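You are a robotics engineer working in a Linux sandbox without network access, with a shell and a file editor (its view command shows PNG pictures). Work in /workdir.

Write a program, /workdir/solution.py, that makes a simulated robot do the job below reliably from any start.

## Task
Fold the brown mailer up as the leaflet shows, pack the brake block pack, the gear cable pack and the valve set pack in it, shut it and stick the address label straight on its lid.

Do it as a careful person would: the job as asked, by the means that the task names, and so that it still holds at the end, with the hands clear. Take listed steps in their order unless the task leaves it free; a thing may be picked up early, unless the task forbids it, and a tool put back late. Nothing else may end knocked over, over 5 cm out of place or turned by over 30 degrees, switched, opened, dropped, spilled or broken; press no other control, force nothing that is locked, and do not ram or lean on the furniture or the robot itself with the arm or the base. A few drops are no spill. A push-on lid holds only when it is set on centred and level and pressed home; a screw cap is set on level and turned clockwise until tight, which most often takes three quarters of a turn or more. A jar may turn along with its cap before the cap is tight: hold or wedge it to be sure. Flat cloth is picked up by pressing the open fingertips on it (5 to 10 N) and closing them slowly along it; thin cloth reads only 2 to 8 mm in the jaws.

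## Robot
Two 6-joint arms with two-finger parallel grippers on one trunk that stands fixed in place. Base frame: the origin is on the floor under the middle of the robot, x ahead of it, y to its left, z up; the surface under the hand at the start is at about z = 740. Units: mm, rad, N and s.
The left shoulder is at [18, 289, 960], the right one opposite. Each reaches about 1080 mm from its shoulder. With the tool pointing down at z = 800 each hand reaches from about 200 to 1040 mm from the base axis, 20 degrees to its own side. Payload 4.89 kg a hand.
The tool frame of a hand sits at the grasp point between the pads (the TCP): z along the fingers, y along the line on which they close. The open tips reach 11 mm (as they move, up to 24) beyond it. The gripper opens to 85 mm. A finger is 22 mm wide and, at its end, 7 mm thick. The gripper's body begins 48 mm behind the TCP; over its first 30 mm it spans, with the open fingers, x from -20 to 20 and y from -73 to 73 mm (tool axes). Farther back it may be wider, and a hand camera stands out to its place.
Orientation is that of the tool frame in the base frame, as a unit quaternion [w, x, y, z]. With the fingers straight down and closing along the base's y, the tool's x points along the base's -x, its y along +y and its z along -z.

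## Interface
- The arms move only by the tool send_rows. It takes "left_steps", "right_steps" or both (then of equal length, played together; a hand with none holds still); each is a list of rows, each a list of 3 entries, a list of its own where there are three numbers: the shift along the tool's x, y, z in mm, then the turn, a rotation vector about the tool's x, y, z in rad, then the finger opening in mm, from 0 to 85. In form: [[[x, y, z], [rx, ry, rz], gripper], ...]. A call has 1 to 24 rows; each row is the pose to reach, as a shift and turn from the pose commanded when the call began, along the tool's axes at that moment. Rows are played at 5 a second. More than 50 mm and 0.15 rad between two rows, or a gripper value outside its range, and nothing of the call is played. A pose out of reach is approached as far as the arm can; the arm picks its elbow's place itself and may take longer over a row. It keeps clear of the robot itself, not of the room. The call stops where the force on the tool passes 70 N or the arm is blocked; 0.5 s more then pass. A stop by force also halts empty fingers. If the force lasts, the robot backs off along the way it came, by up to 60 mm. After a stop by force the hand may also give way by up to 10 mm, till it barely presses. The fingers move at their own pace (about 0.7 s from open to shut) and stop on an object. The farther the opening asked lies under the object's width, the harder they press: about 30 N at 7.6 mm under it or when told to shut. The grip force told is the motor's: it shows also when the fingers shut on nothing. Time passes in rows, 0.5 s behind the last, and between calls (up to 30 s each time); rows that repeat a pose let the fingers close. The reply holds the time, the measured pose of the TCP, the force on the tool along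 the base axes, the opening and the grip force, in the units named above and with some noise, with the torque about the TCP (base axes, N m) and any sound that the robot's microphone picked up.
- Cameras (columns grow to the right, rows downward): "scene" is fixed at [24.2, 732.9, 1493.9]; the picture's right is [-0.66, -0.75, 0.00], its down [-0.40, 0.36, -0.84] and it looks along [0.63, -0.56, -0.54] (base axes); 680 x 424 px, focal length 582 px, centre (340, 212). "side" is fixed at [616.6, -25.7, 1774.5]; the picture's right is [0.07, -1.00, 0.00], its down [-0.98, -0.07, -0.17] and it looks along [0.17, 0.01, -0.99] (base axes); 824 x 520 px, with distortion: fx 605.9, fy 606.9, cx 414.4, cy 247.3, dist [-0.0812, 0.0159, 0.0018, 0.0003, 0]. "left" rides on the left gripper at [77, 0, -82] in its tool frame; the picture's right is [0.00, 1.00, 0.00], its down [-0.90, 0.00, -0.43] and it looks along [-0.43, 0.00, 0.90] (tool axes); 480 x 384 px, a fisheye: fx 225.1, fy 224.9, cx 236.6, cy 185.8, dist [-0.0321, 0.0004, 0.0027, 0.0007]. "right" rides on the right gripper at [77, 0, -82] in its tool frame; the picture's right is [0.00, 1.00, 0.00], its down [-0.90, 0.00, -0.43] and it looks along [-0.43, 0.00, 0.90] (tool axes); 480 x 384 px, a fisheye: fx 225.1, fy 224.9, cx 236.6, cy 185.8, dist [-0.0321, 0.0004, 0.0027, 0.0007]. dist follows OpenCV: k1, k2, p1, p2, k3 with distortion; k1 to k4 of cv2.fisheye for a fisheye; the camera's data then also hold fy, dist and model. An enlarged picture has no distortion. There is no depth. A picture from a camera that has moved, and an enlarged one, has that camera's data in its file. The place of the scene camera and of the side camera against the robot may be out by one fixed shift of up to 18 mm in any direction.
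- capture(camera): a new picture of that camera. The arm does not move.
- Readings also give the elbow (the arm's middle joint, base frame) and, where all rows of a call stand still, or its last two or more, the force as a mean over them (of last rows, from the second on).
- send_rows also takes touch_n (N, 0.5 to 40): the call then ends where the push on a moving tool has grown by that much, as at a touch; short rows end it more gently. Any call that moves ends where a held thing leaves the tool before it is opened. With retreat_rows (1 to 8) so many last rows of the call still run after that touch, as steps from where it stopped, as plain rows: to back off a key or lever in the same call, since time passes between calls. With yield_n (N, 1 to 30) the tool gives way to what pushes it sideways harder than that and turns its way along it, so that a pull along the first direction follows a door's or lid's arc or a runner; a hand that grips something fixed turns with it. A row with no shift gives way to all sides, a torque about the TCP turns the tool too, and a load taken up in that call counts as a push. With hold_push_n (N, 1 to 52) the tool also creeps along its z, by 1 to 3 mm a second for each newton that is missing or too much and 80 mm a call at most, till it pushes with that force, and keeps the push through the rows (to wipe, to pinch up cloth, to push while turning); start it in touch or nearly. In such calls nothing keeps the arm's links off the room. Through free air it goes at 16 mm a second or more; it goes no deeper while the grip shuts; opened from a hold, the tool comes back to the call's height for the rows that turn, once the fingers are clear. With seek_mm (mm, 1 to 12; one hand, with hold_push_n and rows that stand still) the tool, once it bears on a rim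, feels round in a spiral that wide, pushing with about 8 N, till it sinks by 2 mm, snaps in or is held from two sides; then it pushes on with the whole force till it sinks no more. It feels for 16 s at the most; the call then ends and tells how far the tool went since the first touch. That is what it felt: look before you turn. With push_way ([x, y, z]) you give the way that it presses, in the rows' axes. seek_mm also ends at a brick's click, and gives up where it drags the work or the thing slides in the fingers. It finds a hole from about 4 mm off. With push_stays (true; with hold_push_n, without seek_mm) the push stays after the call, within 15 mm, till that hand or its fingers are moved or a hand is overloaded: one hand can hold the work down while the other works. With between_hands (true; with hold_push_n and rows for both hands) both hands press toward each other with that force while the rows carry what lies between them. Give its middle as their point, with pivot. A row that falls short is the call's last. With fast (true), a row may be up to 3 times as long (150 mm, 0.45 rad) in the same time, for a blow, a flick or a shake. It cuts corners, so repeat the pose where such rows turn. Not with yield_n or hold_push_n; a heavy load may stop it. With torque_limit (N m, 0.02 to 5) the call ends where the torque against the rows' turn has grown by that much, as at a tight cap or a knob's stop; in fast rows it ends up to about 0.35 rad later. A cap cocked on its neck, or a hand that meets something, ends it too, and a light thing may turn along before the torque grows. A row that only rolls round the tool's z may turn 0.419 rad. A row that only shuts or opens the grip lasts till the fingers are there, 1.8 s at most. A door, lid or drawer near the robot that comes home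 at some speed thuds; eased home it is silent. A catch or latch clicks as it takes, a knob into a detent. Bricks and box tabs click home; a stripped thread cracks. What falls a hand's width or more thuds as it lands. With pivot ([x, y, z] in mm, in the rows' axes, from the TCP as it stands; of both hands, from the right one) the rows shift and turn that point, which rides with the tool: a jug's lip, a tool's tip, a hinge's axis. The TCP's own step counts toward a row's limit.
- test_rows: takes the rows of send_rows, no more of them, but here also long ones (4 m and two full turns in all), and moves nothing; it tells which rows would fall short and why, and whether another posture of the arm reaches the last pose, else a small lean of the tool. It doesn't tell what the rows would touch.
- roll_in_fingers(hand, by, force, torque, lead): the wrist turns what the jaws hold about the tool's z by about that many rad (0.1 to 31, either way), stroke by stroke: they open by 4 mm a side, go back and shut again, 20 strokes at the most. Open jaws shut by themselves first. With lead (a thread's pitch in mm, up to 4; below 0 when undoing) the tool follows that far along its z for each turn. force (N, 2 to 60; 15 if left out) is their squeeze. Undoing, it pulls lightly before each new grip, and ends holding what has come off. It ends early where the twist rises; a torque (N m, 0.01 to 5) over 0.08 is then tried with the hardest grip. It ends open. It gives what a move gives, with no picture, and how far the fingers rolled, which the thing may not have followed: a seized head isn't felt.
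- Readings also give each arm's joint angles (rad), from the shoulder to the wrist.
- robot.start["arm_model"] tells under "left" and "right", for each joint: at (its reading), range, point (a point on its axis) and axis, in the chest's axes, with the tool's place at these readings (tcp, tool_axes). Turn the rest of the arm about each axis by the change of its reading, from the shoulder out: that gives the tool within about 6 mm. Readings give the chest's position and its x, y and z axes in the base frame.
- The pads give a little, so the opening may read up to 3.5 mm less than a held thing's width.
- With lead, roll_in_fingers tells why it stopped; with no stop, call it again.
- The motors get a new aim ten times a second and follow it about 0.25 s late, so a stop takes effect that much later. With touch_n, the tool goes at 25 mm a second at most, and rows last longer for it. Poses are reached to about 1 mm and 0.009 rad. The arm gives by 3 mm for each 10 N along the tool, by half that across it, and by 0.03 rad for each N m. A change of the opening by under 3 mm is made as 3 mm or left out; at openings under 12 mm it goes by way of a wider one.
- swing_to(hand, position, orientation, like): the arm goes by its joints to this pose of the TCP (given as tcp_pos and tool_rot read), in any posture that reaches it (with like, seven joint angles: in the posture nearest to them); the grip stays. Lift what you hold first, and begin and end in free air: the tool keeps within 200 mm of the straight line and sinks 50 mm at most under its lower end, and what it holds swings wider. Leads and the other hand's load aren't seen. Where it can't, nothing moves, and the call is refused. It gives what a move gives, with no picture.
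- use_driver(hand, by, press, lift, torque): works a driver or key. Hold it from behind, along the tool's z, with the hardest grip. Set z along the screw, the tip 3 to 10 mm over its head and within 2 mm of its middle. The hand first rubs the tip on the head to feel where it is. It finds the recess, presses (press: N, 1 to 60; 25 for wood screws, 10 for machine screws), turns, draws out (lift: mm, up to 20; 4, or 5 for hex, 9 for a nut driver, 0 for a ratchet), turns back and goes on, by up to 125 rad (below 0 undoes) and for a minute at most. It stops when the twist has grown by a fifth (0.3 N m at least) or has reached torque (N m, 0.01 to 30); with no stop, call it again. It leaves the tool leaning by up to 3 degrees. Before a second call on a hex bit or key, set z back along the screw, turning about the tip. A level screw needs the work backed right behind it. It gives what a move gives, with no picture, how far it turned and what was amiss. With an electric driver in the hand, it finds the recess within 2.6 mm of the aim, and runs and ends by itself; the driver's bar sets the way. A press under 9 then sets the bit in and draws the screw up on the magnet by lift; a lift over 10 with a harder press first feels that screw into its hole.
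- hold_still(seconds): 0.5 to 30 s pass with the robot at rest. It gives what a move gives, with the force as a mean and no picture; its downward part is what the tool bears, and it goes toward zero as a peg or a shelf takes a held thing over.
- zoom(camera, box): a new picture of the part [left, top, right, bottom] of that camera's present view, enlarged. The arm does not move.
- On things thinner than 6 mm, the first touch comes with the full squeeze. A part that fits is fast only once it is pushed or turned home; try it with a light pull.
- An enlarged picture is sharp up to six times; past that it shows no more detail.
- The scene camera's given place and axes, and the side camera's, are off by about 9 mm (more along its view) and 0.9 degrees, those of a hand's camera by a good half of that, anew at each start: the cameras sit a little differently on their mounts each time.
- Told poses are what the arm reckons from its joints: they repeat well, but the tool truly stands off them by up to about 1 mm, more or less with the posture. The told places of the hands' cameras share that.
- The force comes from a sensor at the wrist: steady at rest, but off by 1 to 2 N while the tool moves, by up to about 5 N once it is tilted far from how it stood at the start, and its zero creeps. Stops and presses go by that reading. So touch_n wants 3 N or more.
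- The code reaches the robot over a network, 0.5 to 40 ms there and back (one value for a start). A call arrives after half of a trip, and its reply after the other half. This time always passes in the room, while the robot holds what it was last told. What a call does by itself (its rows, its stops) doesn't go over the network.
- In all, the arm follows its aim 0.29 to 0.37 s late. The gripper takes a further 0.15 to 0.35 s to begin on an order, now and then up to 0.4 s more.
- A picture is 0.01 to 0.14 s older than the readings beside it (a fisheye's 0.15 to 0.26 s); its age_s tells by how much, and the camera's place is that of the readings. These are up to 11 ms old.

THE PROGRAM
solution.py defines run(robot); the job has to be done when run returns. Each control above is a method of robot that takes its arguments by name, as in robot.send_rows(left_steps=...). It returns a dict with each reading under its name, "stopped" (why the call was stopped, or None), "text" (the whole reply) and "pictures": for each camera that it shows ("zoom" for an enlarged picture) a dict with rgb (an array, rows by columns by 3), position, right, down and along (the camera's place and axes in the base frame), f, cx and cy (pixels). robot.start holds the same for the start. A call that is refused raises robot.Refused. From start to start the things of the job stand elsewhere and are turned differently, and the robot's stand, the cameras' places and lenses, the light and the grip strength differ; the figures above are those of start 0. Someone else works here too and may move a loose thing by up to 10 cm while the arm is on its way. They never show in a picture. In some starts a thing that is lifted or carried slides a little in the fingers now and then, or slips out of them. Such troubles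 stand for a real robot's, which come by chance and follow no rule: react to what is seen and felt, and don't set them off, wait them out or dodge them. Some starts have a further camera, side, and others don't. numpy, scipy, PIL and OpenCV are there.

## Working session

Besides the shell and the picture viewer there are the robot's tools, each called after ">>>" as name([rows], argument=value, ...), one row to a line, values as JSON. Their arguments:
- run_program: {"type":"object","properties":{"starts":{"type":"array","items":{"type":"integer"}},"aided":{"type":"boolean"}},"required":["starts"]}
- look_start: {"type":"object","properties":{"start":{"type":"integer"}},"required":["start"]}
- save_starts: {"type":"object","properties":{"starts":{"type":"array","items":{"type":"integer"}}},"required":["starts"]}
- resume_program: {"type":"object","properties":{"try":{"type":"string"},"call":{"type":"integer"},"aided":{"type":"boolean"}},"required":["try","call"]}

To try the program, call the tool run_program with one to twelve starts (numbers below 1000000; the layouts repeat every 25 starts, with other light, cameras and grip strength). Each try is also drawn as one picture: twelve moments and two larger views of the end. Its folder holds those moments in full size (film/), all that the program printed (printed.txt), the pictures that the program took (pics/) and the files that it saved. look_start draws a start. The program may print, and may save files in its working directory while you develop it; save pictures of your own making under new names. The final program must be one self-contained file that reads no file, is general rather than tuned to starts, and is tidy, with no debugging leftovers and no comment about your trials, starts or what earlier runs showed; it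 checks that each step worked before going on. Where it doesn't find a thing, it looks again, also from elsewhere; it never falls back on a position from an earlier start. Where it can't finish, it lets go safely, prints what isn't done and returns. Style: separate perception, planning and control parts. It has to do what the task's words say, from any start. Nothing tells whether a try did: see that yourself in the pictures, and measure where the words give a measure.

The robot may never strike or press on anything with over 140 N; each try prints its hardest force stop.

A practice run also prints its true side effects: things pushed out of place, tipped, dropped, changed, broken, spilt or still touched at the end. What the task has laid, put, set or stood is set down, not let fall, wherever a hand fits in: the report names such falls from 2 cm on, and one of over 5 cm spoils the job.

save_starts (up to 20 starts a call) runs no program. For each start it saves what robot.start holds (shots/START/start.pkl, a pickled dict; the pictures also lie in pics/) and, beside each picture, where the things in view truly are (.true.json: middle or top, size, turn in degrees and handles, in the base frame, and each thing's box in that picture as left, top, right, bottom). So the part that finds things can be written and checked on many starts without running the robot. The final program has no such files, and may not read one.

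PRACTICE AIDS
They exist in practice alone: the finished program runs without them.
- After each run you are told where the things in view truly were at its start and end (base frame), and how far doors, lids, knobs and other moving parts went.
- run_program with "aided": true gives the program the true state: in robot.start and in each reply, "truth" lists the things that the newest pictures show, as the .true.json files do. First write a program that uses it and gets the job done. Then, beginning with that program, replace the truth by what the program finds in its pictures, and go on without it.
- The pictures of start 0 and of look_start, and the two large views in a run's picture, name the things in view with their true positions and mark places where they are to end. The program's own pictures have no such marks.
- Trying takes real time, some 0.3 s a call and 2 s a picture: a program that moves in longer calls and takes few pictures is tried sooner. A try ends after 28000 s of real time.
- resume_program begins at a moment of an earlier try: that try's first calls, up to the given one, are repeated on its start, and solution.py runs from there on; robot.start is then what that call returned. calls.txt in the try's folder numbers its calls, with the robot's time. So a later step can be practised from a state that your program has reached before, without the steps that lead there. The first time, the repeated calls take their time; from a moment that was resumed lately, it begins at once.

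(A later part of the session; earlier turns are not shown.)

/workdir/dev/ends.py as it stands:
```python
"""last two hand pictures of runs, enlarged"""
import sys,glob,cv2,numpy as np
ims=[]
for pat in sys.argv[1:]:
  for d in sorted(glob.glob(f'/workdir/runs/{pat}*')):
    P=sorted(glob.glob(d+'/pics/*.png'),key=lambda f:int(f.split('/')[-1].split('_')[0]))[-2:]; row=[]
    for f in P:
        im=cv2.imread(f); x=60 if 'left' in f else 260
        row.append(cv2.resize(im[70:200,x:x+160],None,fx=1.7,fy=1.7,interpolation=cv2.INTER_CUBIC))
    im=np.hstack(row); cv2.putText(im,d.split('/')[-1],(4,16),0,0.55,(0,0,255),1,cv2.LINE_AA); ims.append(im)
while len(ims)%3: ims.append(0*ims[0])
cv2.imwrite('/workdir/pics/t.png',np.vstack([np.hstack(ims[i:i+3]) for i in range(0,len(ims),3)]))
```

>>> run_program(starts=[10010,13013,14014,15015,16016,17017,18018,19019,20020,22022,23023])

```text
start 10010: the program ran to its end; ended at 832 s after 366 calls; force stops 0; side effects: none; picture: runs/105_start10010/film.png
truly, at the start (base frame, mm): brown mailer middle [730.0, -56.0, 741.0], turned -85.0 degrees; brake block pack middle [826.0, -310.0, 749.0], turned 62.0 degrees; brown mailer inside top [734.0, -56.0, 743.0], turned -85.0 degrees; gear cable pack middle [671.0, -332.0, 748.0], turned 121.0 degrees; valve set pack middle [762.0, -469.0, 748.0], turned -23.0 degrees; address label middle [905.0, 188.0, 800.0], turned -90.0 degrees; brown mailer right inner wall middle [747.0, -244.0, 741.0], turned to 0.0 degrees (shut 90.0, open 0.0); brown mailer left front ear middle [638.0, 50.0, 741.0], turned to -0.0 degrees (shut 90.0, open 0.0); brown mailer right wall top middle [744.0, -211.0, 741.0], turned to 0.0 degrees (shut 90.0, open 0.0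); brown mailer right front ear middle [658.0, -177.0, 741.0], turned to -0.0 degrees (shut 90.0, open 0.0); brown mailer right outer wall middle [741.0, -179.0, 741.0], turned to -0.0 degrees (shut 90.0, open 0.0); brown mailer front wall middle [647.0, -64.0, 741.0], turned to 0.0 degrees (shut 90.0, open 0.0); brown mailer left outer wall middle [719.0, 66.0, 741.0], turned to -0.0 degrees (shut 90.0, open 0.0); brown mailer left wall top middle [716.0, 99.0, 741.0], turned to 0.0 degrees (shut 90.0, open 0.0); brown mailer left inner wall middle [713.0, 131.0, 741.0], turned to 0.0 degrees (shut 90.0, open 0.0); brown mailer right back ear middle [822.0, -162.0, 741.0], turned to 0.0 degrees (shut 90.0, open 0.0)
truly, at the end (base frame, mm): brown mailer middle [653.0, -39.0, 741.0], turned -90.0 degrees; brake block pack middle [658.0, 8.0, 752.0], turned 1.0 degrees; brown mailer inside top [657.0, -39.0, 743.0], turned -90.0 degrees; gear cable pack middle [660.0, -85.0, 751.0], turned -180.0 degrees; valve set pack middle [659.0, -36.0, 751.0], turned 0.0 degrees; address label middle [651.0, -56.0, 800.0], turned -90.0 degrees; brown mailer left wall top middle [653.0, 51.0, 800.0], turned to 93.5 degrees (shut 90.0, open 0.0); brown mailer right wall top middle [653.0, -129.0, 800.0], turned to 94.1 degrees (shut 90.0, open 0.0); brown mailer left outer wall middle [653.0, 54.0, 771.0], turned to 89.5 degrees (shut 90.0, open 0.0); brown mailer right outer wall middle [653.0, -133.0, 771.0], turned to 89.6 degrees (shut 90.0, open 0.0); brown mailer right front ear middle [623.0, -129.0, 770.0], turned to 89.5 degrees (shut 90.0, open 0.0); brown mailer left front ear middle [622.0, 51.0, 770.0], turned to 89.5 degrees (shut 90.0, open 0.0); brown mailer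 right lid wing middle [654.0, -121.0, 777.0], turned to 89.0 degrees (shut 90.0, open 0.0); brown mailer left lid wing middle [654.0, 43.0, 777.0], turned to 91.0 degrees (shut 90.0, open 0.0); brown mailer left inner wall middle [653.0, 47.0, 771.0], turned to 85.8 degrees (shut 90.0, open 0.0); brown mailer right inner wall middle [653.0, -125.0, 771.0], turned to 85.2 degrees (shut 90.0, open 0.0)
truly, parts that move: brown mailer right inner wall turns from 90 (shut) to 0 (open) degrees: 0 at the start, 0 to 100 on the way, 85.2 at the end; brown mailer left front ear turns from 90 (shut) to 0 (open) degrees: -0 at the start, -76.5 to 154.9 on the way, 89.5 at the end; brown mailer right wall top turns from 90 (shut) to 0 (open) degrees: 0 at the start, -0.1 to 98.5 on the way, 94.1 at the end; brown mailer right front ear turns from 90 (shut) to 0 (open) degrees: -0 at the start, -76.5 to 154.9 on the way, 89.5 at the end; brown mailer right outer wall turns from 90 (shut) to 0 (open) degrees: -0 at the start, -0 to 90.4 on the way, 89.6 at the end; brown mailer front wall turns from 90 (shut) to 0 (open) degrees: 0 at the start, 0 to 160.6 on the way, 89.3 at the end; brown mailer left outer wall turns from 90 (shut) to 0 (open) degrees: -0 at the start, -0 to 90.4 on the way, 89.5 at the end; brown mailer left wall top turns from 90 (shut) to 0 (open) degrees: 0 at the start, -0.7 to 99.5 on the way, 93.5 at the end
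The mailer is folded, packed, shut and labelled.

start 13013: the program ran to its end; ended at 872 s after 390 calls; force stops 0; side effects: none; picture: runs/105_start13013/film.png
truly, at the start (base frame, mm): brown mailer middle [682.0, 117.0, 741.0], turned -87.0 degrees; brake block pack middle [671.0, -225.0, 749.0], turned 115.0 degrees; brown mailer inside top [686.0, 117.0, 743.0], turned -87.0 degrees; gear cable pack middle [762.0, -349.0, 748.0], turned -130.0 degrees; valve set pack middle [811.0, -87.0, 748.0], turned 10.0 degrees; address label middle [875.0, 415.0, 800.0], turned -82.0 degrees; brown mailer left front ear middle [593.0, 226.0, 741.0], turned to -0.0 degrees (shut 90.0, open 0.0); brown mailer left outer wall middle [675.0, 240.0, 741.0], turned to -0.0 degrees (shut 90.0, open 0.0); brown mailer left wall top middle [673.0, 272.0, 741.0], turned to 0.0 degrees (shut 90.0, open 0.0); brown mailer left inner wall middle [671.0, 305.0, 741.0], turned to 0.0 degrees (shut 90.0, open 0.0); brown mailer front wall middle [599.0, 112.0, 741.0], turned to -0.0 degrees (shut 90.0, open 0.0); brown mailer left back ear middle [757.0, 235.0, 741.0], turned to 0.0 degrees (shut 90.0, open 0.0); brown mailer back wall middle [765.0, 122.0, 741.0], turned to -0.0 degrees (shut 90.0, open 0.0); brown mailer right inner wall middle [692.0, -71.0, 741.0], turned to 0.0 degrees (shut 90.0, open 0.0); brown mailer left lid wing middle [842.0, 230.0, 741.0], turned to 0.0 degrees (shut 90.0, open 0.0); brown mailer right front ear middle [606.0, -1.0, 741.0], turned to -0.0 degrees (shut 90.0, open 0.0)
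truly, at the end (base frame, mm): brown mailer middle [654.0, 61.0, 741.0], turned -90.0 degrees; brake block pack middle [662.0, 108.0, 752.0], turned -180.0 degrees; brown mailer inside top [658.0, 61.0, 743.0], turned -90.0 degrees; gear cable pack middle [660.0, 16.0, 751.0], turned 180.0 degrees; valve set pack middle [660.0, 65.0, 751.0], turned 1.0 degrees; address label middle [652.0, 44.0, 800.0], turned -90.0 degrees; brown mailer right wall top middle [654.0, -29.0, 800.0], turned to 94.2 degrees (shut 90.0, open 0.0); brown mailer left wall top middle [654.0, 151.0, 800.0], turned to 92.8 degrees (shut 90.0, open 0.0); brown mailer right outer wall middle [654.0, -33.0, 771.0], turned to 89.6 degrees (shut 90.0, open 0.0); brown mailer right front ear middle [623.0, -29.0, 770.0], turned to 89.5 degrees (shut 90.0, open 0.0); brown mailer left outer wall middle [654.0, 154.0, 771.0], turned to 89.5 degrees (shut 90.0, open 0.0); brown mailer left front ear middle [624.0, 151.0, 770.0], turned to 89.5 degrees (shut 90.0, open 0.0); brown mailer right lid wing middle [655.0, -21.0, 777.0], turned to 89.6 degrees (shut 90.0, open 0.0); brown mailer left lid wing middle [655.0, 143.0, 777.0], turned to 90.7 degrees (shut 90.0, open 0.0); brown mailer right inner wall middle [654.0, -26.0, 771.0], turned to 85.1 degrees (shut 90.0, open 0.0); brown mailer left inner wall middle [654.0, 147.0, 771.0], turned to 86.5 degrees (shut 90.0, open 0.0)
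truly, parts that move: brown mailer left front ear turns from 90 (shut) to 0 (open) degrees: -0 at the start, -76.5 to 154.9 on the way, 89.5 at the end; brown mailer left outer wall turns from 90 (shut) to 0 (open) degrees: -0 at the start, -0 to 90.4 on the way, 89.5 at the end; brown mailer left wall top turns from 90 (shut) to 0 (open) degrees: 0 at the start, -0.7 to 99.6 on the way, 92.8 at the end; brown mailer left inner wall turns from 90 (shut) to 0 (open) degrees: 0 at the start, 0 to 100 on the way, 86.5 at the end; brown mailer front wall turns from 90 (shut) to 0 (open) degrees: -0 at the start, -0 to 160.6 on the way, 89.3 at the end; brown mailer left back ear turns from 90 (shut) to 0 (open) degrees: 0 at the start, -20.2 to 148.7 on the way, 89.5 at the end; brown mailer back wall turns from 90 (shut) to 0 (open) degrees: -0 at the start, -0 to 146.8 on the way, 91 at the end; brown mailer right inner wall turns from 90 (shut) to 0 (open) degrees: 0 at the start, 0 to 99.6 on the way, 85.1 at the end
The mailer is folded, packed, shut and labelled.

start 14014: the program ran to its end; ended at 885 s after 380 calls; force stops 0; side effects: none; picture: runs/105_start14014/film.png
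truly, at the start (base frame, mm): brown mailer middle [720.0, -95.0, 741.0], turned -100.0 degrees; brake block pack middle [905.0, -358.0, 749.0], turned 39.0 degrees; brown mailer inside top [724.0, -96.0, 743.0], turned -100.0 degrees; gear cable pack middle [952.0, -487.0, 748.0], turned 58.0 degrees; valve set pack middle [734.0, -410.0, 748.0], turned 91.0 degrees; address label middle [898.0, 200.0, 800.0], turned -115.0 degrees; brown mailer left front ear middle [659.0, 31.0, 741.0], turned to -0.0 degrees (shut 90.0, open 0.0); brown mailer right inner wall middle [687.0, -280.0, 741.0], turned to 0.0 degrees (shut 90.0, open 0.0); brown mailer right front ear middle [619.0, -193.0, 741.0], turned to -0.0 degrees (shut 90.0, open 0.0); brown mailer left inner wall middle [753.0, 90.0, 741.0], turned to 0.0 degrees (shut 90.0, open 0.0); brown mailer right wall top middle [692.0, -249.0, 741.0], turned to 0.0 degrees (shut 90.0, open 0.0); brown mailer left wall top middle [747.0, 58.0, 741.0], turned to 0.0 degrees (shut 90.0, open 0.0); brown mailer left outer wall middle [742.0, 26.0, 741.0], turned to -0.0 degrees (shut 90.0, open 0.0); brown mailer front wall middle [638.0, -81.0, 741.0], turned to 0.0 degrees (shut 90.0, open 0.0); brown mailer right outer wall middle [698.0, -216.0, 741.0], turned to -0.0 degrees (shut 90.0, open 0.0)
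truly, at the end (base frame, mm): brown mailer middle [656.0, -20.0, 741.0], turned -90.0 degrees; brake block pack middle [664.0, 27.0, 752.0], turned -1.0 degrees; brown mailer inside top [660.0, -20.0, 743.0], turned -90.0 degrees; gear cable pack middle [664.0, -65.0, 751.0], turned 0.0 degrees; valve set pack middle [665.0, -16.0, 751.0], turned -1.0 degrees; address label middle [655.0, -37.0, 800.0], turned -91.0 degrees; brown mailer right wall top middle [656.0, -110.0, 800.0], turned to 93.9 degrees (shut 90.0, open 0.0); brown mailer left wall top middle [657.0, 70.0, 800.0], turned to 93.0 degrees (shut 90.0, open 0.0); brown mailer right outer wall middle [656.0, -114.0, 771.0], turned to 89.5 degrees (shut 90.0, open 0.0); brown mailer left outer wall middle [657.0, 73.0, 771.0], turned to 89.5 degrees (shut 90.0, open 0.0); brown mailer right front ear middle [625.0, -110.0, 770.0], turned to 89.5 degrees (shut 90.0, open 0.0); brown mailer left front ear middle [626.0, 70.0, 770.0], turned to 89.5 degrees (shut 90.0, open 0.0); brown mailer right lid wing middle [657.0, -103.0, 777.0], turned to 89.0 degrees (shut 90.0, open 0.0); brown mailer left lid wing middle [658.0, 61.0, 777.0], turned to 91.7 degrees (shut 90.0, open 0.0); brown mailer right inner wall middle [656.0, -107.0, 771.0], turned to 85.4 degrees (shut 90.0, open 0.0); brown mailer left inner wall middle [657.0, 66.0, 771.0], turned to 86.3 degrees (shut 90.0, open 0.0)
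truly, parts that move: brown mailer left front ear turns from 90 (shut) to 0 (open) degrees: -0 at the start, -76.7 to 156.6 on the way, 89.5 at the end; brown mailer right inner wall turns from 90 (shut) to 0 (open) degrees: 0 at the start, 0 to 100 on the way, 85.4 at the end; brown mailer right front ear turns from 90 (shut) to 0 (open) degrees: -0 at the start, -76.7 to 155.8 on the way, 89.5 at the end; brown mailer left inner wall turns from 90 (shut) to 0 (open) degrees: 0 at the start, 0 to 100.2 on the way, 86.3 at the end; brown mailer right wall top turns from 90 (shut) to 0 (open) degrees: 0 at the start, 0 to 99.1 on the way, 93.9 at the end; brown mailer left wall top turns from 90 (shut) to 0 (open) degrees: 0 at the start, -0.7 to 99.6 on the way, 93 at the end; brown mailer left outer wall turns from 90 (shut) to 0 (open) degrees: -0 at the start, -0 to 90.4 on the way, 89.5 at the end; brown mailer front wall turns from 90 (shut) to 0 (open) degrees: 0 at the start, 0 to 160.7 on the way, 89.3 at the end
The mailer is folded, packed, shut and labelled.

start 15015: the program ran to its end; ended at 934 s after 433 calls; force stops 0; side effects: none; picture: runs/105_start15015/film.png
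truly, at the start (base frame, mm): brown mailer middle [755.0, -42.0, 741.0], turned -94.0 degrees; brake block pack middle [650.0, -278.0, 749.0], turned -14.0 degrees; brown mailer inside top [759.0, -42.0, 743.0], turned -94.0 degrees; gear cable pack middle [863.0, -274.0, 748.0], turned 5.0 degrees; valve set pack middle [729.0, -392.0, 748.0], turned -80.0 degrees; address label middle [680.0, 295.0, 800.0], turned -69.0 degrees; label stand middle [710.0, 306.0, 770.0], turned -69.0 degrees; brown mailer right inner wall middle [743.0, -230.0, 741.0], turned to 0.0 degrees (shut 90.0, open 0.0); brown mailer right front ear middle [665.0, -150.0, 741.0], turned to -0.0 degrees (shut 90.0, open 0.0); brown mailer right wall top middle [745.0, -198.0, 741.0], turned to 0.0 degrees (shut 90.0, open 0.0); brown mailer left front ear middle [680.0, 77.0, 741.0], turned to -0.0 degrees (shut 90.0, open 0.0); brown mailer left inner wall middle [766.0, 146.0, 741.0], turned to 0.0 degrees (shut 90.0, open 0.0); brown mailer right outer wall middle [747.0, -165.0, 741.0], turned to -0.0 degrees (shut 90.0, open 0.0); brown mailer left wall top middle [764.0, 113.0, 741.0], turned to 0.0 degrees (shut 90.0, open 0.0); brown mailer left outer wall middle [762.0, 81.0, 741.0], turned to -0.0 degrees (shut 90.0, open 0.0); brown mailer right back ear middle [829.0, -161.0, 741.0], turned to 0.0 degrees (shut 90.0, open 0.0)
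truly, at the end (base frame, mm): brown mailer middle [650.0, -1.0, 741.0], turned -90.0 degrees; brake block pack middle [656.0, 46.0, 752.0], turned 0.0 degrees; brown mailer inside top [654.0, -1.0, 743.0], turned -90.0 degrees; gear cable pack middle [655.0, -46.0, 751.0], turned 0.0 degrees; valve set pack middle [657.0, 3.0, 751.0], turned 180.0 degrees; address label middle [649.0, -17.0, 800.0], turned -91.0 degrees; brown mailer right wall top middle [649.0, -91.0, 800.0], turned to 93.5 degrees (shut 90.0, open 0.0); brown mailer left wall top middle [650.0, 89.0, 800.0], turned to 92.4 degrees (shut 90.0, open 0.0); label stand middle [710.0, 306.0, 770.0], turned -69.0 degrees; brown mailer right outer wall middle [649.0, -94.0, 771.0], turned to 89.5 degrees (shut 90.0, open 0.0); brown mailer right front ear middle [618.0, -91.0, 770.0], turned to 89.5 degrees (shut 90.0, open 0.0); brown mailer left outer wall middle [650.0, 93.0, 771.0], turned to 89.5 degrees (shut 90.0, open 0.0); brown mailer left front ear middle [619.0, 90.0, 770.0], turned to 89.5 degrees (shut 90.0, open 0.0); brown mailer right lid wing middle [650.0, -83.0, 777.0], turned to 89.0 degrees (shut 90.0, open 0.0); brown mailer right inner wall middle [649.0, -87.0, 771.0], turned to 85.8 degrees (shut 90.0, open 0.0); brown mailer left lid wing middle [651.0, 81.0, 777.0], turned to 90.4 degrees (shut 90.0, open 0.0)
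truly, parts that move: brown mailer right inner wall turns from 90 (shut) to 0 (open) degrees: 0 at the start, 0 to 99.8 on the way, 85.8 at the end; brown mailer right front ear turns from 90 (shut) to 0 (open) degrees: -0 at the start, -76.2 to 157.9 on the way, 89.5 at the end; brown mailer right wall top turns from 90 (shut) to 0 (open) degrees: 0 at the start, -0.1 to 99.3 on the way, 93.5 at the end; brown mailer left front ear turns from 90 (shut) to 0 (open) degrees: -0 at the start, -76.2 to 155.5 on the way, 89.5 at the end; brown mailer left inner wall turns from 90 (shut) to 0 (open) degrees: 0 at the start, 0 to 100.1 on the way, 86.9 at the end; brown mailer right outer wall turns from 90 (shut) to 0 (open) degrees: -0 at the start, -0 to 90.4 on the way, 89.5 at the end; brown mailer left wall top turns from 90 (shut) to 0 (open) degrees: 0 at the start, -0.7 to 99.4 on the way, 92.4 at the end; brown mailer left outer wall turns from 90 (shut) to 0 (open) degrees: -0 at the start, -0 to 90.4 on the way, 89.5 at the end
Starting a step over: stopped in row 5 (right hand): the held thing left the tool; the commanded pose is now the measured one
The mailer is folded, packed, shut and labelled.

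start 16016: the program ran to its end; ended at 933 s after 425 calls; force stops 0; side effects: none; picture: runs/105_start16016/film.png
truly, at the start (base frame, mm): brown mailer middle [739.0, -6.0, 741.0], turned -90.0 degrees; brake block pack middle [760.0, -255.0, 749.0], turned 16.0 degrees; brown mailer inside top [743.0, -6.0, 743.0], turned -90.0 degrees; gear cable pack middle [895.0, -358.0, 748.0], turned 79.0 degrees; valve set pack middle [885.0, -227.0, 748.0], turned -135.0 degrees; address label middle [871.0, 358.0, 800.0], turned -109.0 degrees; brown mailer left front ear middle [658.0, 108.0, 741.0], turned to -0.0 degrees (shut 90.0, open 0.0); brown mailer front wall middle [656.0, -5.0, 741.0], turned to 0.0 degrees (shut 90.0, open 0.0); brown mailer right inner wall middle [738.0, -194.0, 741.0], turned to 0.0 degrees (shut 90.0, open 0.0); brown mailer left outer wall middle [740.0, 117.0, 741.0], turned to -0.0 degrees (shut 90.0, open 0.0); brown mailer left wall top middle [740.0, 150.0, 741.0], turned to 0.0 degrees (shut 90.0, open 0.0); brown mailer left inner wall middle [741.0, 182.0, 741.0], turned to 0.0 degrees (shut 90.0, open 0.0); brown mailer right wall top middle [738.0, -162.0, 741.0], turned to 0.0 degrees (shut 90.0, open 0.0); brown mailer right outer wall middle [738.0, -129.0, 741.0], turned to -0.0 degrees (shut 90.0, open 0.0); brown mailer right front ear middle [656.0, -119.0, 741.0], turned to -0.0 degrees (shut 90.0, open 0.0); brown mailer left back ear middle [822.0, 107.0, 741.0], turned to 0.0 degrees (shut 90.0, open 0.0)
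truly, at the end (base frame, mm): brown mailer middle [654.0, 21.0, 741.0], turned -91.0 degrees; brake block pack middle [661.0, 67.0, 752.0], turned -2.0 degrees; brown mailer inside top [658.0, 21.0, 743.0], turned -91.0 degrees; gear cable pack middle [659.0, -25.0, 751.0], turned -1.0 degrees; valve set pack middle [661.0, 24.0, 751.0], turned 179.0 degrees; address label middle [652.0, 3.0, 800.0], turned -90.0 degrees; brown mailer left wall top middle [655.0, 111.0, 800.0], turned to 92.9 degrees (shut 90.0, open 0.0); brown mailer right wall top middle [652.0, -69.0, 800.0], turned to 93.7 degrees (shut 90.0, open 0.0); brown mailer right outer wall middle [652.0, -73.0, 771.0], turned to 89.5 degrees (shut 90.0, open 0.0); brown mailer left outer wall middle [655.0, 114.0, 771.0], turned to 89.5 degrees (shut 90.0, open 0.0); brown mailer left front ear middle [625.0, 111.0, 770.0], turned to 89.5 degrees (shut 90.0, open 0.0); brown mailer right front ear middle [622.0, -69.0, 770.0], turned to 89.5 degrees (shut 90.0, open 0.0); brown mailer right lid wing middle [654.0, -61.0, 777.0], turned to 89.1 degrees (shut 90.0, open 0.0); brown mailer left lid wing middle [656.0, 103.0, 777.0], turned to 90.2 degrees (shut 90.0, open 0.0); brown mailer left inner wall middle [655.0, 107.0, 771.0], turned to 86.4 degrees (shut 90.0, open 0.0); brown mailer right inner wall middle [652.0, -65.0, 771.0], turned to 85.6 degrees (shut 90.0, open 0.0)
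truly, parts that move: brown mailer left front ear turns from 90 (shut) to 0 (open) degrees: -0 at the start, -76.1 to 155 on the way, 89.5 at the end; brown mailer front wall turns from 90 (shut) to 0 (open) degrees: 0 at the start, 0 to 160.5 on the way, 89.3 at the end; brown mailer right inner wall turns from 90 (shut) to 0 (open) degrees: 0 at the start, 0 to 99.9 on the way, 85.6 at the end; brown mailer left outer wall turns from 90 (shut) to 0 (open) degrees: -0 at the start, -0 to 90.4 on the way, 89.5 at the end; brown mailer left wall top turns from 90 (shut) to 0 (open) degrees: 0 at the start, -0.7 to 99.6 on the way, 92.9 at the end; brown mailer left inner wall turns from 90 (shut) to 0 (open) degrees: 0 at the start, 0 to 100.1 on the way, 86.4 at the end; brown mailer right wall top turns from 90 (shut) to 0 (open) degrees: 0 at the start, 0 to 98.9 on the way, 93.7 at the end; brown mailer right outer wall turns from 90 (shut) to 0 (open) degrees: -0 at the start, -0 to 90.4 on the way, 89.5 at the end
Starting a step over: stopped in row 12 (right hand): the held thing left the tool; the commanded pose is now the measured one
Starting a step over: stopped in row 24 (right hand): the held thing left the tool; the commanded pose is now the measured one
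The mailer is folded, packed, shut and labelled.

start 17017: the program ran to its end; ended at 874 s after 380 calls; force stops 0; side effects: none; picture: runs/105_start17017/film.png
truly, at the start (base frame, mm): brown mailer middle [783.0, 23.0, 741.0], turned -147.0 degrees; brake block pack middle [931.0, -325.0, 749.0], turned -176.0 degrees; brown mailer inside top [785.0, 20.0, 743.0], turned -147.0 degrees; gear cable pack middle [734.0, -380.0, 748.0], turned 166.0 degrees; valve set pack middle [780.0, -265.0, 748.0], turned -53.0 degrees; address label middle [799.0, 341.0, 800.0], turned -109.0 degrees; label stand middle [829.0, 330.0, 770.0], turned -109.0 degrees; brown mailer front wall middle [737.0, 93.0, 741.0], turned to 0.0 degrees (shut 90.0, open 0.0); brown mailer left front ear middle [832.0, 155.0, 741.0], turned to -0.0 degrees (shut 90.0, open 0.0); brown mailer right front ear middle [643.0, 29.0, 741.0], turned to -0.0 degrees (shut 90.0, open 0.0); brown mailer left outer wall middle [885.0, 91.0, 741.0], turned to -0.0 degrees (shut 90.0, open 0.0); brown mailer left wall top middle [913.0, 109.0, 741.0], turned to 0.0 degrees (shut 90.0, open 0.0); brown mailer left inner wall middle [940.0, 127.0, 741.0], turned to 0.0 degrees (shut 90.0, open 0.0); brown mailer right outer wall middle [680.0, -44.0, 741.0], turned to -0.0 degrees (shut 90.0, open 0.0); brown mailer right wall top middle [653.0, -62.0, 741.0], turned to 0.0 degrees (shut 90.0, open 0.0); brown mailer right inner wall middle [626.0, -80.0, 741.0], turned to 0.0 degrees (shut 90.0, open 0.0)
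truly, at the end (base frame, mm): brown mailer middle [655.0, 1.0, 741.0], turned -90.0 degrees; brake block pack middle [662.0, 49.0, 752.0], turned 179.0 degrees; brown mailer inside top [659.0, 1.0, 743.0], turned -90.0 degrees; gear cable pack middle [662.0, -44.0, 751.0], turned 179.0 degrees; valve set pack middle [663.0, 5.0, 751.0], turned 0.0 degrees; address label middle [654.0, -15.0, 800.0], turned -91.0 degrees; brown mailer right wall top middle [655.0, -89.0, 800.0], turned to 94.1 degrees (shut 90.0, open 0.0); brown mailer left wall top middle [655.0, 91.0, 800.0], turned to 93.4 degrees (shut 90.0, open 0.0); brown mailer right outer wall middle [655.0, -92.0, 771.0], turned to 89.6 degrees (shut 90.0, open 0.0); brown mailer left outer wall middle [655.0, 95.0, 771.0], turned to 89.5 degrees (shut 90.0, open 0.0); brown mailer right front ear middle [624.0, -89.0, 770.0], turned to 89.5 degrees (shut 90.0, open 0.0); brown mailer left front ear middle [625.0, 92.0, 770.0], turned to 89.5 degrees (shut 90.0, open 0.0); brown mailer right lid wing middle [656.0, -81.0, 777.0], turned to 90.0 degrees (shut 90.0, open 0.0); brown mailer left lid wing middle [656.0, 83.0, 777.0], turned to 90.3 degrees (shut 90.0, open 0.0); brown mailer right inner wall middle [655.0, -85.0, 771.0], turned to 85.2 degrees (shut 90.0, open 0.0); brown mailer left inner wall middle [655.0, 88.0, 771.0], turned to 85.9 degrees (shut 90.0, open 0.0)
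truly, parts that move: brown mailer front wall turns from 90 (shut) to 0 (open) degrees: 0 at the start, 0 to 160.2 on the way, 89.3 at the end; brown mailer left front ear turns from 90 (shut) to 0 (open) degrees: -0 at the start, -75.3 to 154.4 on the way, 89.5 at the end; brown mailer right front ear turns from 90 (shut) to 0 (open) degrees: -0 at the start, -75.3 to 154.4 on the way, 89.5 at the end; brown mailer left outer wall turns from 90 (shut) to 0 (open) degrees: -0 at the start, -0 to 90.4 on the way, 89.5 at the end; brown mailer left wall top turns from 90 (shut) to 0 (open) degrees: 0 at the start, -0.8 to 99.6 on the way, 93.4 at the end; brown mailer left inner wall turns from 90 (shut) to 0 (open) degrees: 0 at the start, 0 to 101.6 on the way, 85.9 at the end; brown mailer right outer wall turns from 90 (shut) to 0 (open) degrees: -0 at the start, -0 to 90.4 on the way, 89.6 at the end; brown mailer right wall top turns from 90 (shut) to 0 (open) degrees: 0 at the start, 0 to 98.6 on the way, 94.1 at the end
The mailer is folded, packed, shut and labelled.

start 18018: the program ran to its end; ended at 865 s after 374 calls; force stops 0; side effects: none; picture: runs/105_start18018/film.png
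truly, at the start (base frame, mm): brown mailer middle [762.0, -54.0, 741.0], turned -121.0 degrees; brake block pack middle [895.0, -462.0, 749.0], turned 28.0 degrees; brown mailer inside top [765.0, -56.0, 743.0], turned -121.0 degrees; gear cable pack middle [726.0, -404.0, 748.0], turned 96.0 degrees; valve set pack middle [791.0, -340.0, 748.0], turned 87.0 degrees; address label middle [951.0, 307.0, 800.0], turned -121.0 degrees; brown mailer left front ear middle [751.0, 86.0, 741.0], turned to -0.0 degrees (shut 90.0, open 0.0); brown mailer front wall middle [691.0, -11.0, 741.0], turned to 0.0 degrees (shut 90.0, open 0.0); brown mailer right inner wall middle [664.0, -214.0, 741.0], turned to 0.0 degrees (shut 90.0, open 0.0); brown mailer right front ear middle [632.0, -108.0, 741.0], turned to -0.0 degrees (shut 90.0, open 0.0); brown mailer left outer wall middle [826.0, 51.0, 741.0], turned to -0.0 degrees (shut 90.0, open 0.0); brown mailer left wall top middle [843.0, 79.0, 741.0], turned to 0.0 degrees (shut 90.0, open 0.0); brown mailer right wall top middle [680.0, -187.0, 741.0], turned to 0.0 degrees (shut 90.0, open 0.0); brown mailer left inner wall middle [860.0, 106.0, 741.0], turned to 0.0 degrees (shut 90.0, open 0.0); brown mailer right back ear middle [773.0, -194.0, 741.0], turned to 0.0 degrees (shut 90.0, open 0.0); brown mailer right outer wall middle [698.0, -159.0, 741.0], turned to -0.0 degrees (shut 90.0, open 0.0)
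truly, at the end (base frame, mm): brown mailer middle [704.0, -1.0, 741.0], turned -91.0 degrees; brake block pack middle [712.0, 45.0, 752.0], turned -1.0 degrees; brown mailer inside top [708.0, -1.0, 743.0], turned -91.0 degrees; gear cable pack middle [710.0, -46.0, 751.0], turned -2.0 degrees; valve set pack middle [713.0, 2.0, 751.0], turned -1.0 degrees; address label middle [701.0, -16.0, 800.0], turned -92.0 degrees; brown mailer right wall top middle [702.0, -91.0, 800.0], turned to 92.9 degrees (shut 90.0, open 0.0); brown mailer left wall top middle [706.0, 89.0, 800.0], turned to 92.9 degrees (shut 90.0, open 0.0); brown mailer right outer wall middle [702.0, -95.0, 771.0], turned to 89.5 degrees (shut 90.0, open 0.0); brown mailer left front ear middle [675.0, 90.0, 770.0], turned to 89.5 degrees (shut 90.0, open 0.0); brown mailer left outer wall middle [706.0, 92.0, 771.0], turned to 89.5 degrees (shut 90.0, open 0.0); brown mailer right front ear middle [671.0, -90.0, 770.0], turned to 89.5 degrees (shut 90.0, open 0.0); brown mailer right lid wing middle [703.0, -83.0, 777.0], turned to 89.0 degrees (shut 90.0, open 0.0); brown mailer right inner wall middle [702.0, -87.0, 771.0], turned to 86.4 degrees (shut 90.0, open 0.0); brown mailer left lid wing middle [707.0, 80.0, 777.0], turned to 91.8 degrees (shut 90.0, open 0.0); brown mailer left inner wall middle [706.0, 85.0, 771.0], turned to 86.4 degrees (shut 90.0, open 0.0)
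truly, parts that move: brown mailer left front ear turns from 90 (shut) to 0 (open) degrees: -0 at the start, -76.2 to 156.3 on the way, 89.5 at the end; brown mailer front wall turns from 90 (shut) to 0 (open) degrees: 0 at the start, 0 to 160.5 on the way, 89.3 at the end; brown mailer right inner wall turns from 90 (shut) to 0 (open) degrees: 0 at the start, 0 to 99.8 on the way, 86.4 at the end; brown mailer right front ear turns from 90 (shut) to 0 (open) degrees: -0 at the start, -76.2 to 154.8 on the way, 89.5 at the end; brown mailer left outer wall turns from 90 (shut) to 0 (open) degrees: -0 at the start, -0 to 90.4 on the way, 89.5 at the end; brown mailer left wall top turns from 90 (shut) to 0 (open) degrees: 0 at the start, -0.8 to 99.5 on the way, 92.9 at the end; brown mailer right wall top turns from 90 (shut) to 0 (open) degrees: 0 at the start, 0 to 99.1 on the way, 92.9 at the end; brown mailer left inner wall turns from 90 (shut) to 0 (open) degrees: 0 at the start, 0 to 100.1 on the way, 86.4 at the end
The mailer is folded, packed, shut and labelled.

start 19019: the program ran to its end; ended at 867 s after 384 calls; force stops 0; side effects: none; picture: runs/105_start19019/film.png
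truly, at the start (base frame, mm): brown mailer middle [743.0, 76.0, 741.0], turned -128.0 degrees; brake block pack middle [679.0, -308.0, 749.0], turned -13.0 degrees; brown mailer inside top [747.0, 74.0, 743.0], turned -128.0 degrees; gear cable pack middle [876.0, -356.0, 748.0], turned 35.0 degrees; valve set pack middle [816.0, -226.0, 748.0], turned 134.0 degrees; address label middle [917.0, 318.0, 800.0], turned -74.0 degrees; brown mailer front wall middle [678.0, 128.0, 741.0], turned to 0.0 degrees (shut 90.0, open 0.0); brown mailer left front ear middle [750.0, 216.0, 741.0], turned to -0.0 degrees (shut 90.0, open 0.0); brown mailer right front ear middle [608.0, 39.0, 741.0], turned to -0.0 degrees (shut 90.0, open 0.0); brown mailer right inner wall middle [626.0, -71.0, 741.0], turned to 0.0 degrees (shut 90.0, open 0.0); brown mailer left outer wall middle [820.0, 173.0, 741.0], turned to -0.0 degrees (shut 90.0, open 0.0); brown mailer right wall top middle [646.0, -46.0, 741.0], turned to 0.0 degrees (shut 90.0, open 0.0); brown mailer right back ear middle [737.0, -64.0, 741.0], turned to 0.0 degrees (shut 90.0, open 0.0); brown mailer left wall top middle [840.0, 198.0, 741.0], turned to 0.0 degrees (shut 90.0, open 0.0); brown mailer right outer wall middle [667.0, -20.0, 741.0], turned to -0.0 degrees (shut 90.0, open 0.0); brown mailer right lid wing middle [809.0, -108.0, 741.0], turned to 0.0 degrees (shut 90.0, open 0.0)
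truly, at the end (base frame, mm): brown mailer middle [654.0, 22.0, 741.0], turned -89.0 degrees; brake block pack middle [661.0, 69.0, 752.0], turned -1.0 degrees; brown mailer inside top [658.0, 22.0, 743.0], turned -89.0 degrees; gear cable pack middle [663.0, -25.0, 751.0], turned 0.0 degrees; valve set pack middle [660.0, 24.0, 751.0], turned -178.0 degrees; address label middle [651.0, 4.0, 800.0], turned -91.0 degrees; brown mailer left wall top middle [653.0, 112.0, 800.0], turned to 93.2 degrees (shut 90.0, open 0.0); brown mailer right wall top middle [655.0, -69.0, 800.0], turned to 94.5 degrees (shut 90.0, open 0.0); brown mailer left outer wall middle [653.0, 115.0, 771.0], turned to 89.5 degrees (shut 90.0, open 0.0); brown mailer right outer wall middle [655.0, -72.0, 771.0], turned to 89.6 degrees (shut 90.0, open 0.0); brown mailer left front ear middle [623.0, 111.0, 770.0], turned to 89.5 degrees (shut 90.0, open 0.0); brown mailer right front ear middle [624.0, -69.0, 770.0], turned to 89.5 degrees (shut 90.0, open 0.0); brown mailer right lid wing middle [656.0, -61.0, 777.0], turned to 89.0 degrees (shut 90.0, open 0.0); brown mailer left lid wing middle [655.0, 103.0, 777.0], turned to 92.9 degrees (shut 90.0, open 0.0); brown mailer left inner wall middle [654.0, 108.0, 771.0], turned to 86.1 degrees (shut 90.0, open 0.0); brown mailer right inner wall middle [655.0, -65.0, 771.0], turned to 84.8 degrees (shut 90.0, open 0.0)
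truly, parts that move: brown mailer front wall turns from 90 (shut) to 0 (open) degrees: 0 at the start, 0 to 160.8 on the way, 89.3 at the end; brown mailer left front ear turns from 90 (shut) to 0 (open) degrees: -0 at the start, -77 to 155.9 on the way, 89.5 at the end; brown mailer right front ear turns from 90 (shut) to 0 (open) degrees: -0 at the start, -77 to 154.2 on the way, 89.5 at the end; brown mailer right inner wall turns from 90 (shut) to 0 (open) degrees: 0 at the start, 0 to 100 on the way, 84.8 at the end; brown mailer left outer wall turns from 90 (shut) to 0 (open) degrees: -0 at the start, -0 to 90.4 on the way, 89.5 at the end; brown mailer right wall top turns from 90 (shut) to 0 (open) degrees: 0 at the start, -0.1 to 97.7 on the way, 94.5 at the end; brown mailer right back ear turns from 90 (shut) to 0 (open) degrees: 0 at the start, -21 to 147.7 on the way, 89.5 at the end; brown mailer left wall top turns from 90 (shut) to 0 (open) degrees: 0 at the start, -0.8 to 99.5 on the way, 93.2 at the end
The mailer is folded, packed, shut and labelled.

start 20020: the program ran to its end; ended at 907 s after 415 calls; force stops 0; side effects: none; picture: runs/105_start20020/film.png
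truly, at the start (base frame, mm): brown mailer middle [784.0, 73.0, 741.0], turned -54.0 degrees; brake block pack middle [661.0, -267.0, 749.0], turned 153.0 degrees; brown mailer inside top [787.0, 75.0, 743.0], turned -54.0 degrees; gear cable pack middle [684.0, -160.0, 748.0], turned -34.0 degrees; valve set pack middle [779.0, -324.0, 748.0], turned -94.0 degrees; address label middle [761.0, 355.0, 800.0], turned -68.0 degrees; brown mailer left inner wall middle [674.0, 226.0, 741.0], turned to 0.0 degrees (shut 90.0, open 0.0); brown mailer left front ear middle [651.0, 117.0, 741.0], turned to -0.0 degrees (shut 90.0, open 0.0); brown mailer left wall top middle [693.0, 199.0, 741.0], turned to 0.0 degrees (shut 90.0, open 0.0); brown mailer left outer wall middle [712.0, 173.0, 741.0], turned to -0.0 degrees (shut 90.0, open 0.0); brown mailer left back ear middle [785.0, 213.0, 741.0], turned to 0.0 degrees (shut 90.0, open 0.0); brown mailer front wall middle [716.0, 24.0, 741.0], turned to 0.0 degrees (shut 90.0, open 0.0); label stand middle [791.0, 367.0, 770.0], turned -68.0 degrees; brown mailer back wall middle [852.0, 121.0, 741.0], turned to -0.0 degrees (shut 90.0, open 0.0); brown mailer left lid wing middle [859.0, 253.0, 741.0], turned to 0.0 degrees (shut 90.0, open 0.0); brown mailer right front ear middle [783.0, -68.0, 741.0], turned to -0.0 degrees (shut 90.0, open 0.0)
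truly, at the end (base frame, mm): brown mailer middle [652.0, 11.0, 741.0], turned -91.0 degrees; brake block pack middle [662.0, 57.0, 752.0], turned 178.0 degrees; brown mailer inside top [656.0, 11.0, 743.0], turned -91.0 degrees; gear cable pack middle [658.0, -35.0, 751.0], turned -2.0 degrees; valve set pack middle [660.0, 15.0, 751.0], turned 178.0 degrees; address label middle [649.0, -5.0, 800.0], turned -91.0 degrees; brown mailer right wall top middle [650.0, -80.0, 800.0], turned to 93.5 degrees (shut 90.0, open 0.0); brown mailer left wall top middle [654.0, 101.0, 800.0], turned to 93.2 degrees (shut 90.0, open 0.0); brown mailer right outer wall middle [650.0, -83.0, 771.0], turned to 89.5 degrees (shut 90.0, open 0.0); brown mailer left front ear middle [624.0, 101.0, 770.0], turned to 89.5 degrees (shut 90.0, open 0.0); brown mailer left outer wall middle [654.0, 104.0, 771.0], turned to 89.5 degrees (shut 90.0, open 0.0); brown mailer right front ear middle [619.0, -79.0, 770.0], turned to 89.5 degrees (shut 90.0, open 0.0); brown mailer right lid wing middle [651.0, -72.0, 777.0], turned to 89.0 degrees (shut 90.0, open 0.0); brown mailer right inner wall middle [650.0, -76.0, 771.0], turned to 85.8 degrees (shut 90.0, open 0.0); brown mailer left lid wing middle [655.0, 92.0, 777.0], turned to 92.5 degrees (shut 90.0, open 0.0); brown mailer left inner wall middle [654.0, 97.0, 771.0], turned to 86.1 degrees (shut 90.0, open 0.0)
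truly, parts that move: brown mailer left inner wall turns from 90 (shut) to 0 (open) degrees: 0 at the start, 0 to 100.9 on the way, 86.1 at the end; brown mailer left front ear turns from 90 (shut) to 0 (open) degrees: -0 at the start, -77.2 to 155.7 on the way, 89.5 at the end; brown mailer left wall top turns from 90 (shut) to 0 (open) degrees: 0 at the start, -0.8 to 99.4 on the way, 93.2 at the end; brown mailer left outer wall turns from 90 (shut) to 0 (open) degrees: -0 at the start, -0 to 90.4 on the way, 89.5 at the end; brown mailer left back ear turns from 90 (shut) to 0 (open) degrees: 0 at the start, -20.1 to 147 on the way, 89.5 at the end; brown mailer front wall turns from 90 (shut) to 0 (open) degrees: 0 at the start, 0 to 160.8 on the way, 89.3 at the end; brown mailer back wall turns from 90 (shut) to 0 (open) degrees: -0 at the start, -0 to 146.8 on the way, 91 at the end; brown mailer left lid wing turns from 90 (shut) to 0 (open) degrees: 0 at the start, 0 to 161.1 on the way, 92.5 at the end
The mailer is folded, packed, shut and labelled.

start 22022: the program ran to its end; ended at 891 s after 384 calls; force stops 0; side effects: none; picture: runs/105_start22022/film.png
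truly, at the start (base frame, mm): brown mailer middle [763.0, -86.0, 741.0], turned -86.0 degrees; brake block pack middle [918.0, -394.0, 749.0], turned -87.0 degrees; brown mailer inside top [767.0, -85.0, 743.0], turned -86.0 degrees; gear cable pack middle [790.0, -357.0, 748.0], turned -85.0 degrees; valve set pack middle [703.0, -407.0, 748.0], turned -41.0 degrees; address label middle [873.0, 215.0, 800.0], turned -72.0 degrees; brown mailer left inner wall middle [751.0, 102.0, 741.0], turned to 0.0 degrees (shut 90.0, open 0.0); brown mailer left wall top middle [753.0, 70.0, 741.0], turned to 0.0 degrees (shut 90.0, open 0.0); brown mailer left outer wall middle [755.0, 37.0, 741.0], turned to -0.0 degrees (shut 90.0, open 0.0); brown mailer left front ear middle [674.0, 22.0, 741.0], turned to -0.0 degrees (shut 90.0, open 0.0); label stand middle [904.0, 225.0, 770.0], turned -72.0 degrees; brown mailer left back ear middle [838.0, 33.0, 741.0], turned to 0.0 degrees (shut 90.0, open 0.0); brown mailer right inner wall middle [775.0, -273.0, 741.0], turned to 0.0 degrees (shut 90.0, open 0.0); brown mailer right wall top middle [773.0, -241.0, 741.0], turned to 0.0 degrees (shut 90.0, open 0.0); brown mailer right front ear middle [689.0, -204.0, 741.0], turned to -0.0 degrees (shut 90.0, open 0.0); brown mailer front wall middle [680.0, -91.0, 741.0], turned to 0.0 degrees (shut 90.0, open 0.0)
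truly, at the end (base frame, mm): brown mailer middle [653.0, -9.0, 741.0], turned -91.0 degrees; brake block pack middle [661.0, 36.0, 752.0], turned 178.0 degrees; brown mailer inside top [657.0, -9.0, 743.0], turned -91.0 degrees; gear cable pack middle [659.0, -56.0, 751.0], turned 179.0 degrees; valve set pack middle [659.0, -7.0, 751.0], turned 0.0 degrees; address label middle [652.0, -26.0, 800.0], turned -91.0 degrees; brown mailer left wall top middle [655.0, 81.0, 800.0], turned to 93.0 degrees (shut 90.0, open 0.0); brown mailer right wall top middle [652.0, -99.0, 800.0], turned to 94.6 degrees (shut 90.0, open 0.0); brown mailer left outer wall middle [655.0, 84.0, 771.0], turned to 89.5 degrees (shut 90.0, open 0.0); brown mailer right outer wall middle [652.0, -103.0, 771.0], turned to 89.6 degrees (shut 90.0, open 0.0); brown mailer left front ear middle [624.0, 81.0, 770.0], turned to 89.5 degrees (shut 90.0, open 0.0); brown mailer right front ear middle [621.0, -99.0, 770.0], turned to 89.5 degrees (shut 90.0, open 0.0); brown mailer right lid wing middle [653.0, -92.0, 777.0], turned to 89.0 degrees (shut 90.0, open 0.0); brown mailer left lid wing middle [655.0, 73.0, 777.0], turned to 90.4 degrees (shut 90.0, open 0.0); brown mailer left inner wall middle [654.0, 77.0, 771.0], turned to 86.3 degrees (shut 90.0, open 0.0); brown mailer right inner wall middle [652.0, -96.0, 771.0], turned to 84.7 degrees (shut 90.0, open 0.0)
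truly, parts that move: brown mailer left inner wall turns from 90 (shut) to 0 (open) degrees: 0 at the start, 0 to 105.7 on the way, 86.3 at the end; brown mailer left wall top turns from 90 (shut) to 0 (open) degrees: 0 at the start, -0.7 to 99.6 on the way, 93 at the end; brown mailer left outer wall turns from 90 (shut) to 0 (open) degrees: -0 at the start, -0.1 to 90.4 on the way, 89.5 at the end; brown mailer left front ear turns from 90 (shut) to 0 (open) degrees: -0 at the start, -76 to 155.7 on the way, 89.5 at the end; brown mailer left back ear turns from 90 (shut) to 0 (open) degrees: 0 at the start, -21.1 to 148.4 on the way, 89.5 at the end; brown mailer right inner wall turns from 90 (shut) to 0 (open) degrees: 0 at the start, 0 to 100 on the way, 84.7 at the end; brown mailer right wall top turns from 90 (shut) to 0 (open) degrees: 0 at the start, -0.1 to 99 on the way, 94.6 at the end; brown mailer right front ear turns from 90 (shut) to 0 (open) degrees: -0 at the start, -76 to 155.3 on the way, 89.5 at the end
The mailer is folded, packed, shut and labelled.

start 23023: the program ran to its end; ended at 849 s after 373 calls; force stops 0; side effects: none; picture: runs/105_start23023/film.png
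truly, at the start (base frame, mm): brown mailer middle [738.0, -36.0, 741.0], turned -116.0 degrees; brake block pack middle [809.0, -323.0, 749.0], turned -60.0 degrees; brown mailer inside top [741.0, -38.0, 743.0], turned -116.0 degrees; gear cable pack middle [664.0, -326.0, 748.0], turned -128.0 degrees; valve set pack middle [897.0, -327.0, 748.0], turned -171.0 degrees; address label middle [872.0, 230.0, 800.0], turned -67.0 degrees; brown mailer left front ear middle [714.0, 102.0, 741.0], turned to -0.0 degrees (shut 90.0, open 0.0); brown mailer front wall middle [663.0, 1.0, 741.0], turned to 0.0 degrees (shut 90.0, open 0.0); brown mailer left outer wall middle [792.0, 74.0, 741.0], turned to -0.0 degrees (shut 90.0, open 0.0); brown mailer left wall top middle [807.0, 104.0, 741.0], turned to 0.0 degrees (shut 90.0, open 0.0); brown mailer right inner wall middle [654.0, -205.0, 741.0], turned to 0.0 degrees (shut 90.0, open 0.0); brown mailer left inner wall middle [821.0, 133.0, 741.0], turned to 0.0 degrees (shut 90.0, open 0.0); brown mailer right wall top middle [669.0, -176.0, 741.0], turned to 0.0 degrees (shut 90.0, open 0.0); brown mailer right front ear middle [614.0, -102.0, 741.0], turned to -0.0 degrees (shut 90.0, open 0.0); brown mailer right outer wall middle [683.0, -146.0, 741.0], turned to -0.0 degrees (shut 90.0, open 0.0); brown mailer left back ear middle [861.0, 29.0, 741.0], turned to 0.0 degrees (shut 90.0, open 0.0)
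truly, at the end (base frame, mm): brown mailer middle [654.0, 2.0, 741.0], turned -91.0 degrees; brake block pack middle [661.0, 48.0, 752.0], turned -1.0 degrees; brown mailer inside top [658.0, 2.0, 743.0], turned -91.0 degrees; gear cable pack middle [660.0, -43.0, 751.0], turned 179.0 degrees; valve set pack middle [662.0, 5.0, 751.0], turned 178.0 degrees; address label middle [651.0, -15.0, 800.0], turned -91.0 degrees; brown mailer left wall top middle [655.0, 92.0, 800.0], turned to 93.3 degrees (shut 90.0, open 0.0); brown mailer right wall top middle [652.0, -88.0, 800.0], turned to 94.2 degrees (shut 90.0, open 0.0); brown mailer left outer wall middle [655.0, 95.0, 771.0], turned to 89.5 degrees (shut 90.0, open 0.0); brown mailer left front ear middle [624.0, 93.0, 770.0], turned to 89.5 degrees (shut 90.0, open 0.0); brown mailer right outer wall middle [652.0, -92.0, 771.0], turned to 89.6 degrees (shut 90.0, open 0.0); brown mailer right front ear middle [622.0, -88.0, 770.0], turned to 89.5 degrees (shut 90.0, open 0.0); brown mailer right lid wing middle [653.0, -80.0, 777.0], turned to 89.0 degrees (shut 90.0, open 0.0); brown mailer left lid wing middle [656.0, 84.0, 777.0], turned to 90.3 degrees (shut 90.0, open 0.0); brown mailer left inner wall middle [655.0, 88.0, 771.0], turned to 86.0 degrees (shut 90.0, open 0.0); brown mailer right inner wall middle [652.0, -84.0, 771.0], turned to 85.1 degrees (shut 90.0, open 0.0)
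truly, parts that move: brown mailer left front ear turns from 90 (shut) to 0 (open) degrees: -0 at the start, -76.6 to 155.2 on the way, 89.5 at the end; brown mailer front wall turns from 90 (shut) to 0 (open) degrees: 0 at the start, 0 to 160.6 on the way, 89.3 at the end; brown mailer left outer wall turns from 90 (shut) to 0 (open) degrees: -0 at the start, -0 to 90.4 on the way, 89.5 at the end; brown mailer left wall top turns from 90 (shut) to 0 (open) degrees: 0 at the start, -0.8 to 99.6 on the way, 93.3 at the end; brown mailer right inner wall turns from 90 (shut) to 0 (open) degrees: 0 at the start, 0 to 99.4 on the way, 85.1 at the end; brown mailer left inner wall turns from 90 (shut) to 0 (open) degrees: 0 at the start, 0 to 102.7 on the way, 86 at the end; brown mailer right wall top turns from 90 (shut) to 0 (open) degrees: 0 at the start, 0 to 97.9 on the way, 94.2 at the end; brown mailer right front ear turns from 90 (shut) to 0 (open) degrees: -0 at the start, -76.6 to 155.1 on the way, 89.5 at the end
The mailer is folded, packed, shut and labelled.
```

```bash
cd /workdir; python3 dev/ends.py 105; cp pics/t.png pics/ends.png; for d in 104_start6131 105_start15015 105_start16016; do echo $d; grep -v -E "^[0-9]+ [0-9.]+ s (send_rows|hold_still|capture)$" runs/$d/calls.txt | cut -c1-160 | head; done; ls runs/105_start16016/pics | grep png | tr '\n' ' ' | cut -c1-1500
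```

```text
104_start6131
105_start15015
105_start16016
000_left.png 000_right.png 000_scene.png 000_side.png 004_left.png 005_right.png 008_left.png 013_right.png 018_left.png 023_right.png 028_left.png 033_right.png 038_left.png 057_left.png 058_right.png 065_left.png 066_right.png 074_right.png 082_left.png 083_right.png 091_right.png 102_left.png 103_right.png 110_right.png 118_left.png 119_right.png 126_right.png 138_left.png 139_right.png 146_right.png 157_left.png 158_right.png 165_left.png 176_left.png 177_right.png 186_left.png 187_right.png 193_right.png 202_left.png 203_right.png 210_right.png 221_left.png 222_right.png 229_left.png 236_left.png 237_right.png 244_left.png 255_left.png 256_right.png 265_left.png 266_right.png 269_right.png 278_right.png 281_right.png 289_left.png 290_right.png 293_right.png 296_left.png 297_right.png 300_right.png 307_left.png 314_left.png 315_right.png 318_right.png 322_right.png 331_left.png 332_right.png 335_right.png 338_left.png 339_right.png 342_right.png 351_right.png 354_right.png 360_left.png 367_left.png 368_right.png 371_right.png 376_right.png 382_left.png 389_left.png 390_right.png 393_right.png 399_right.png 406_left.png 407_right.png 411_left.png 419_left.png 420_right.png 426_right.png 436_left.png 437_right.png 443_right.png 452_left.png 453_right.png 456_left.png 461_right.png 464_right.png 475_left.png 476_right.png 477_left.png 478_right.png 
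```

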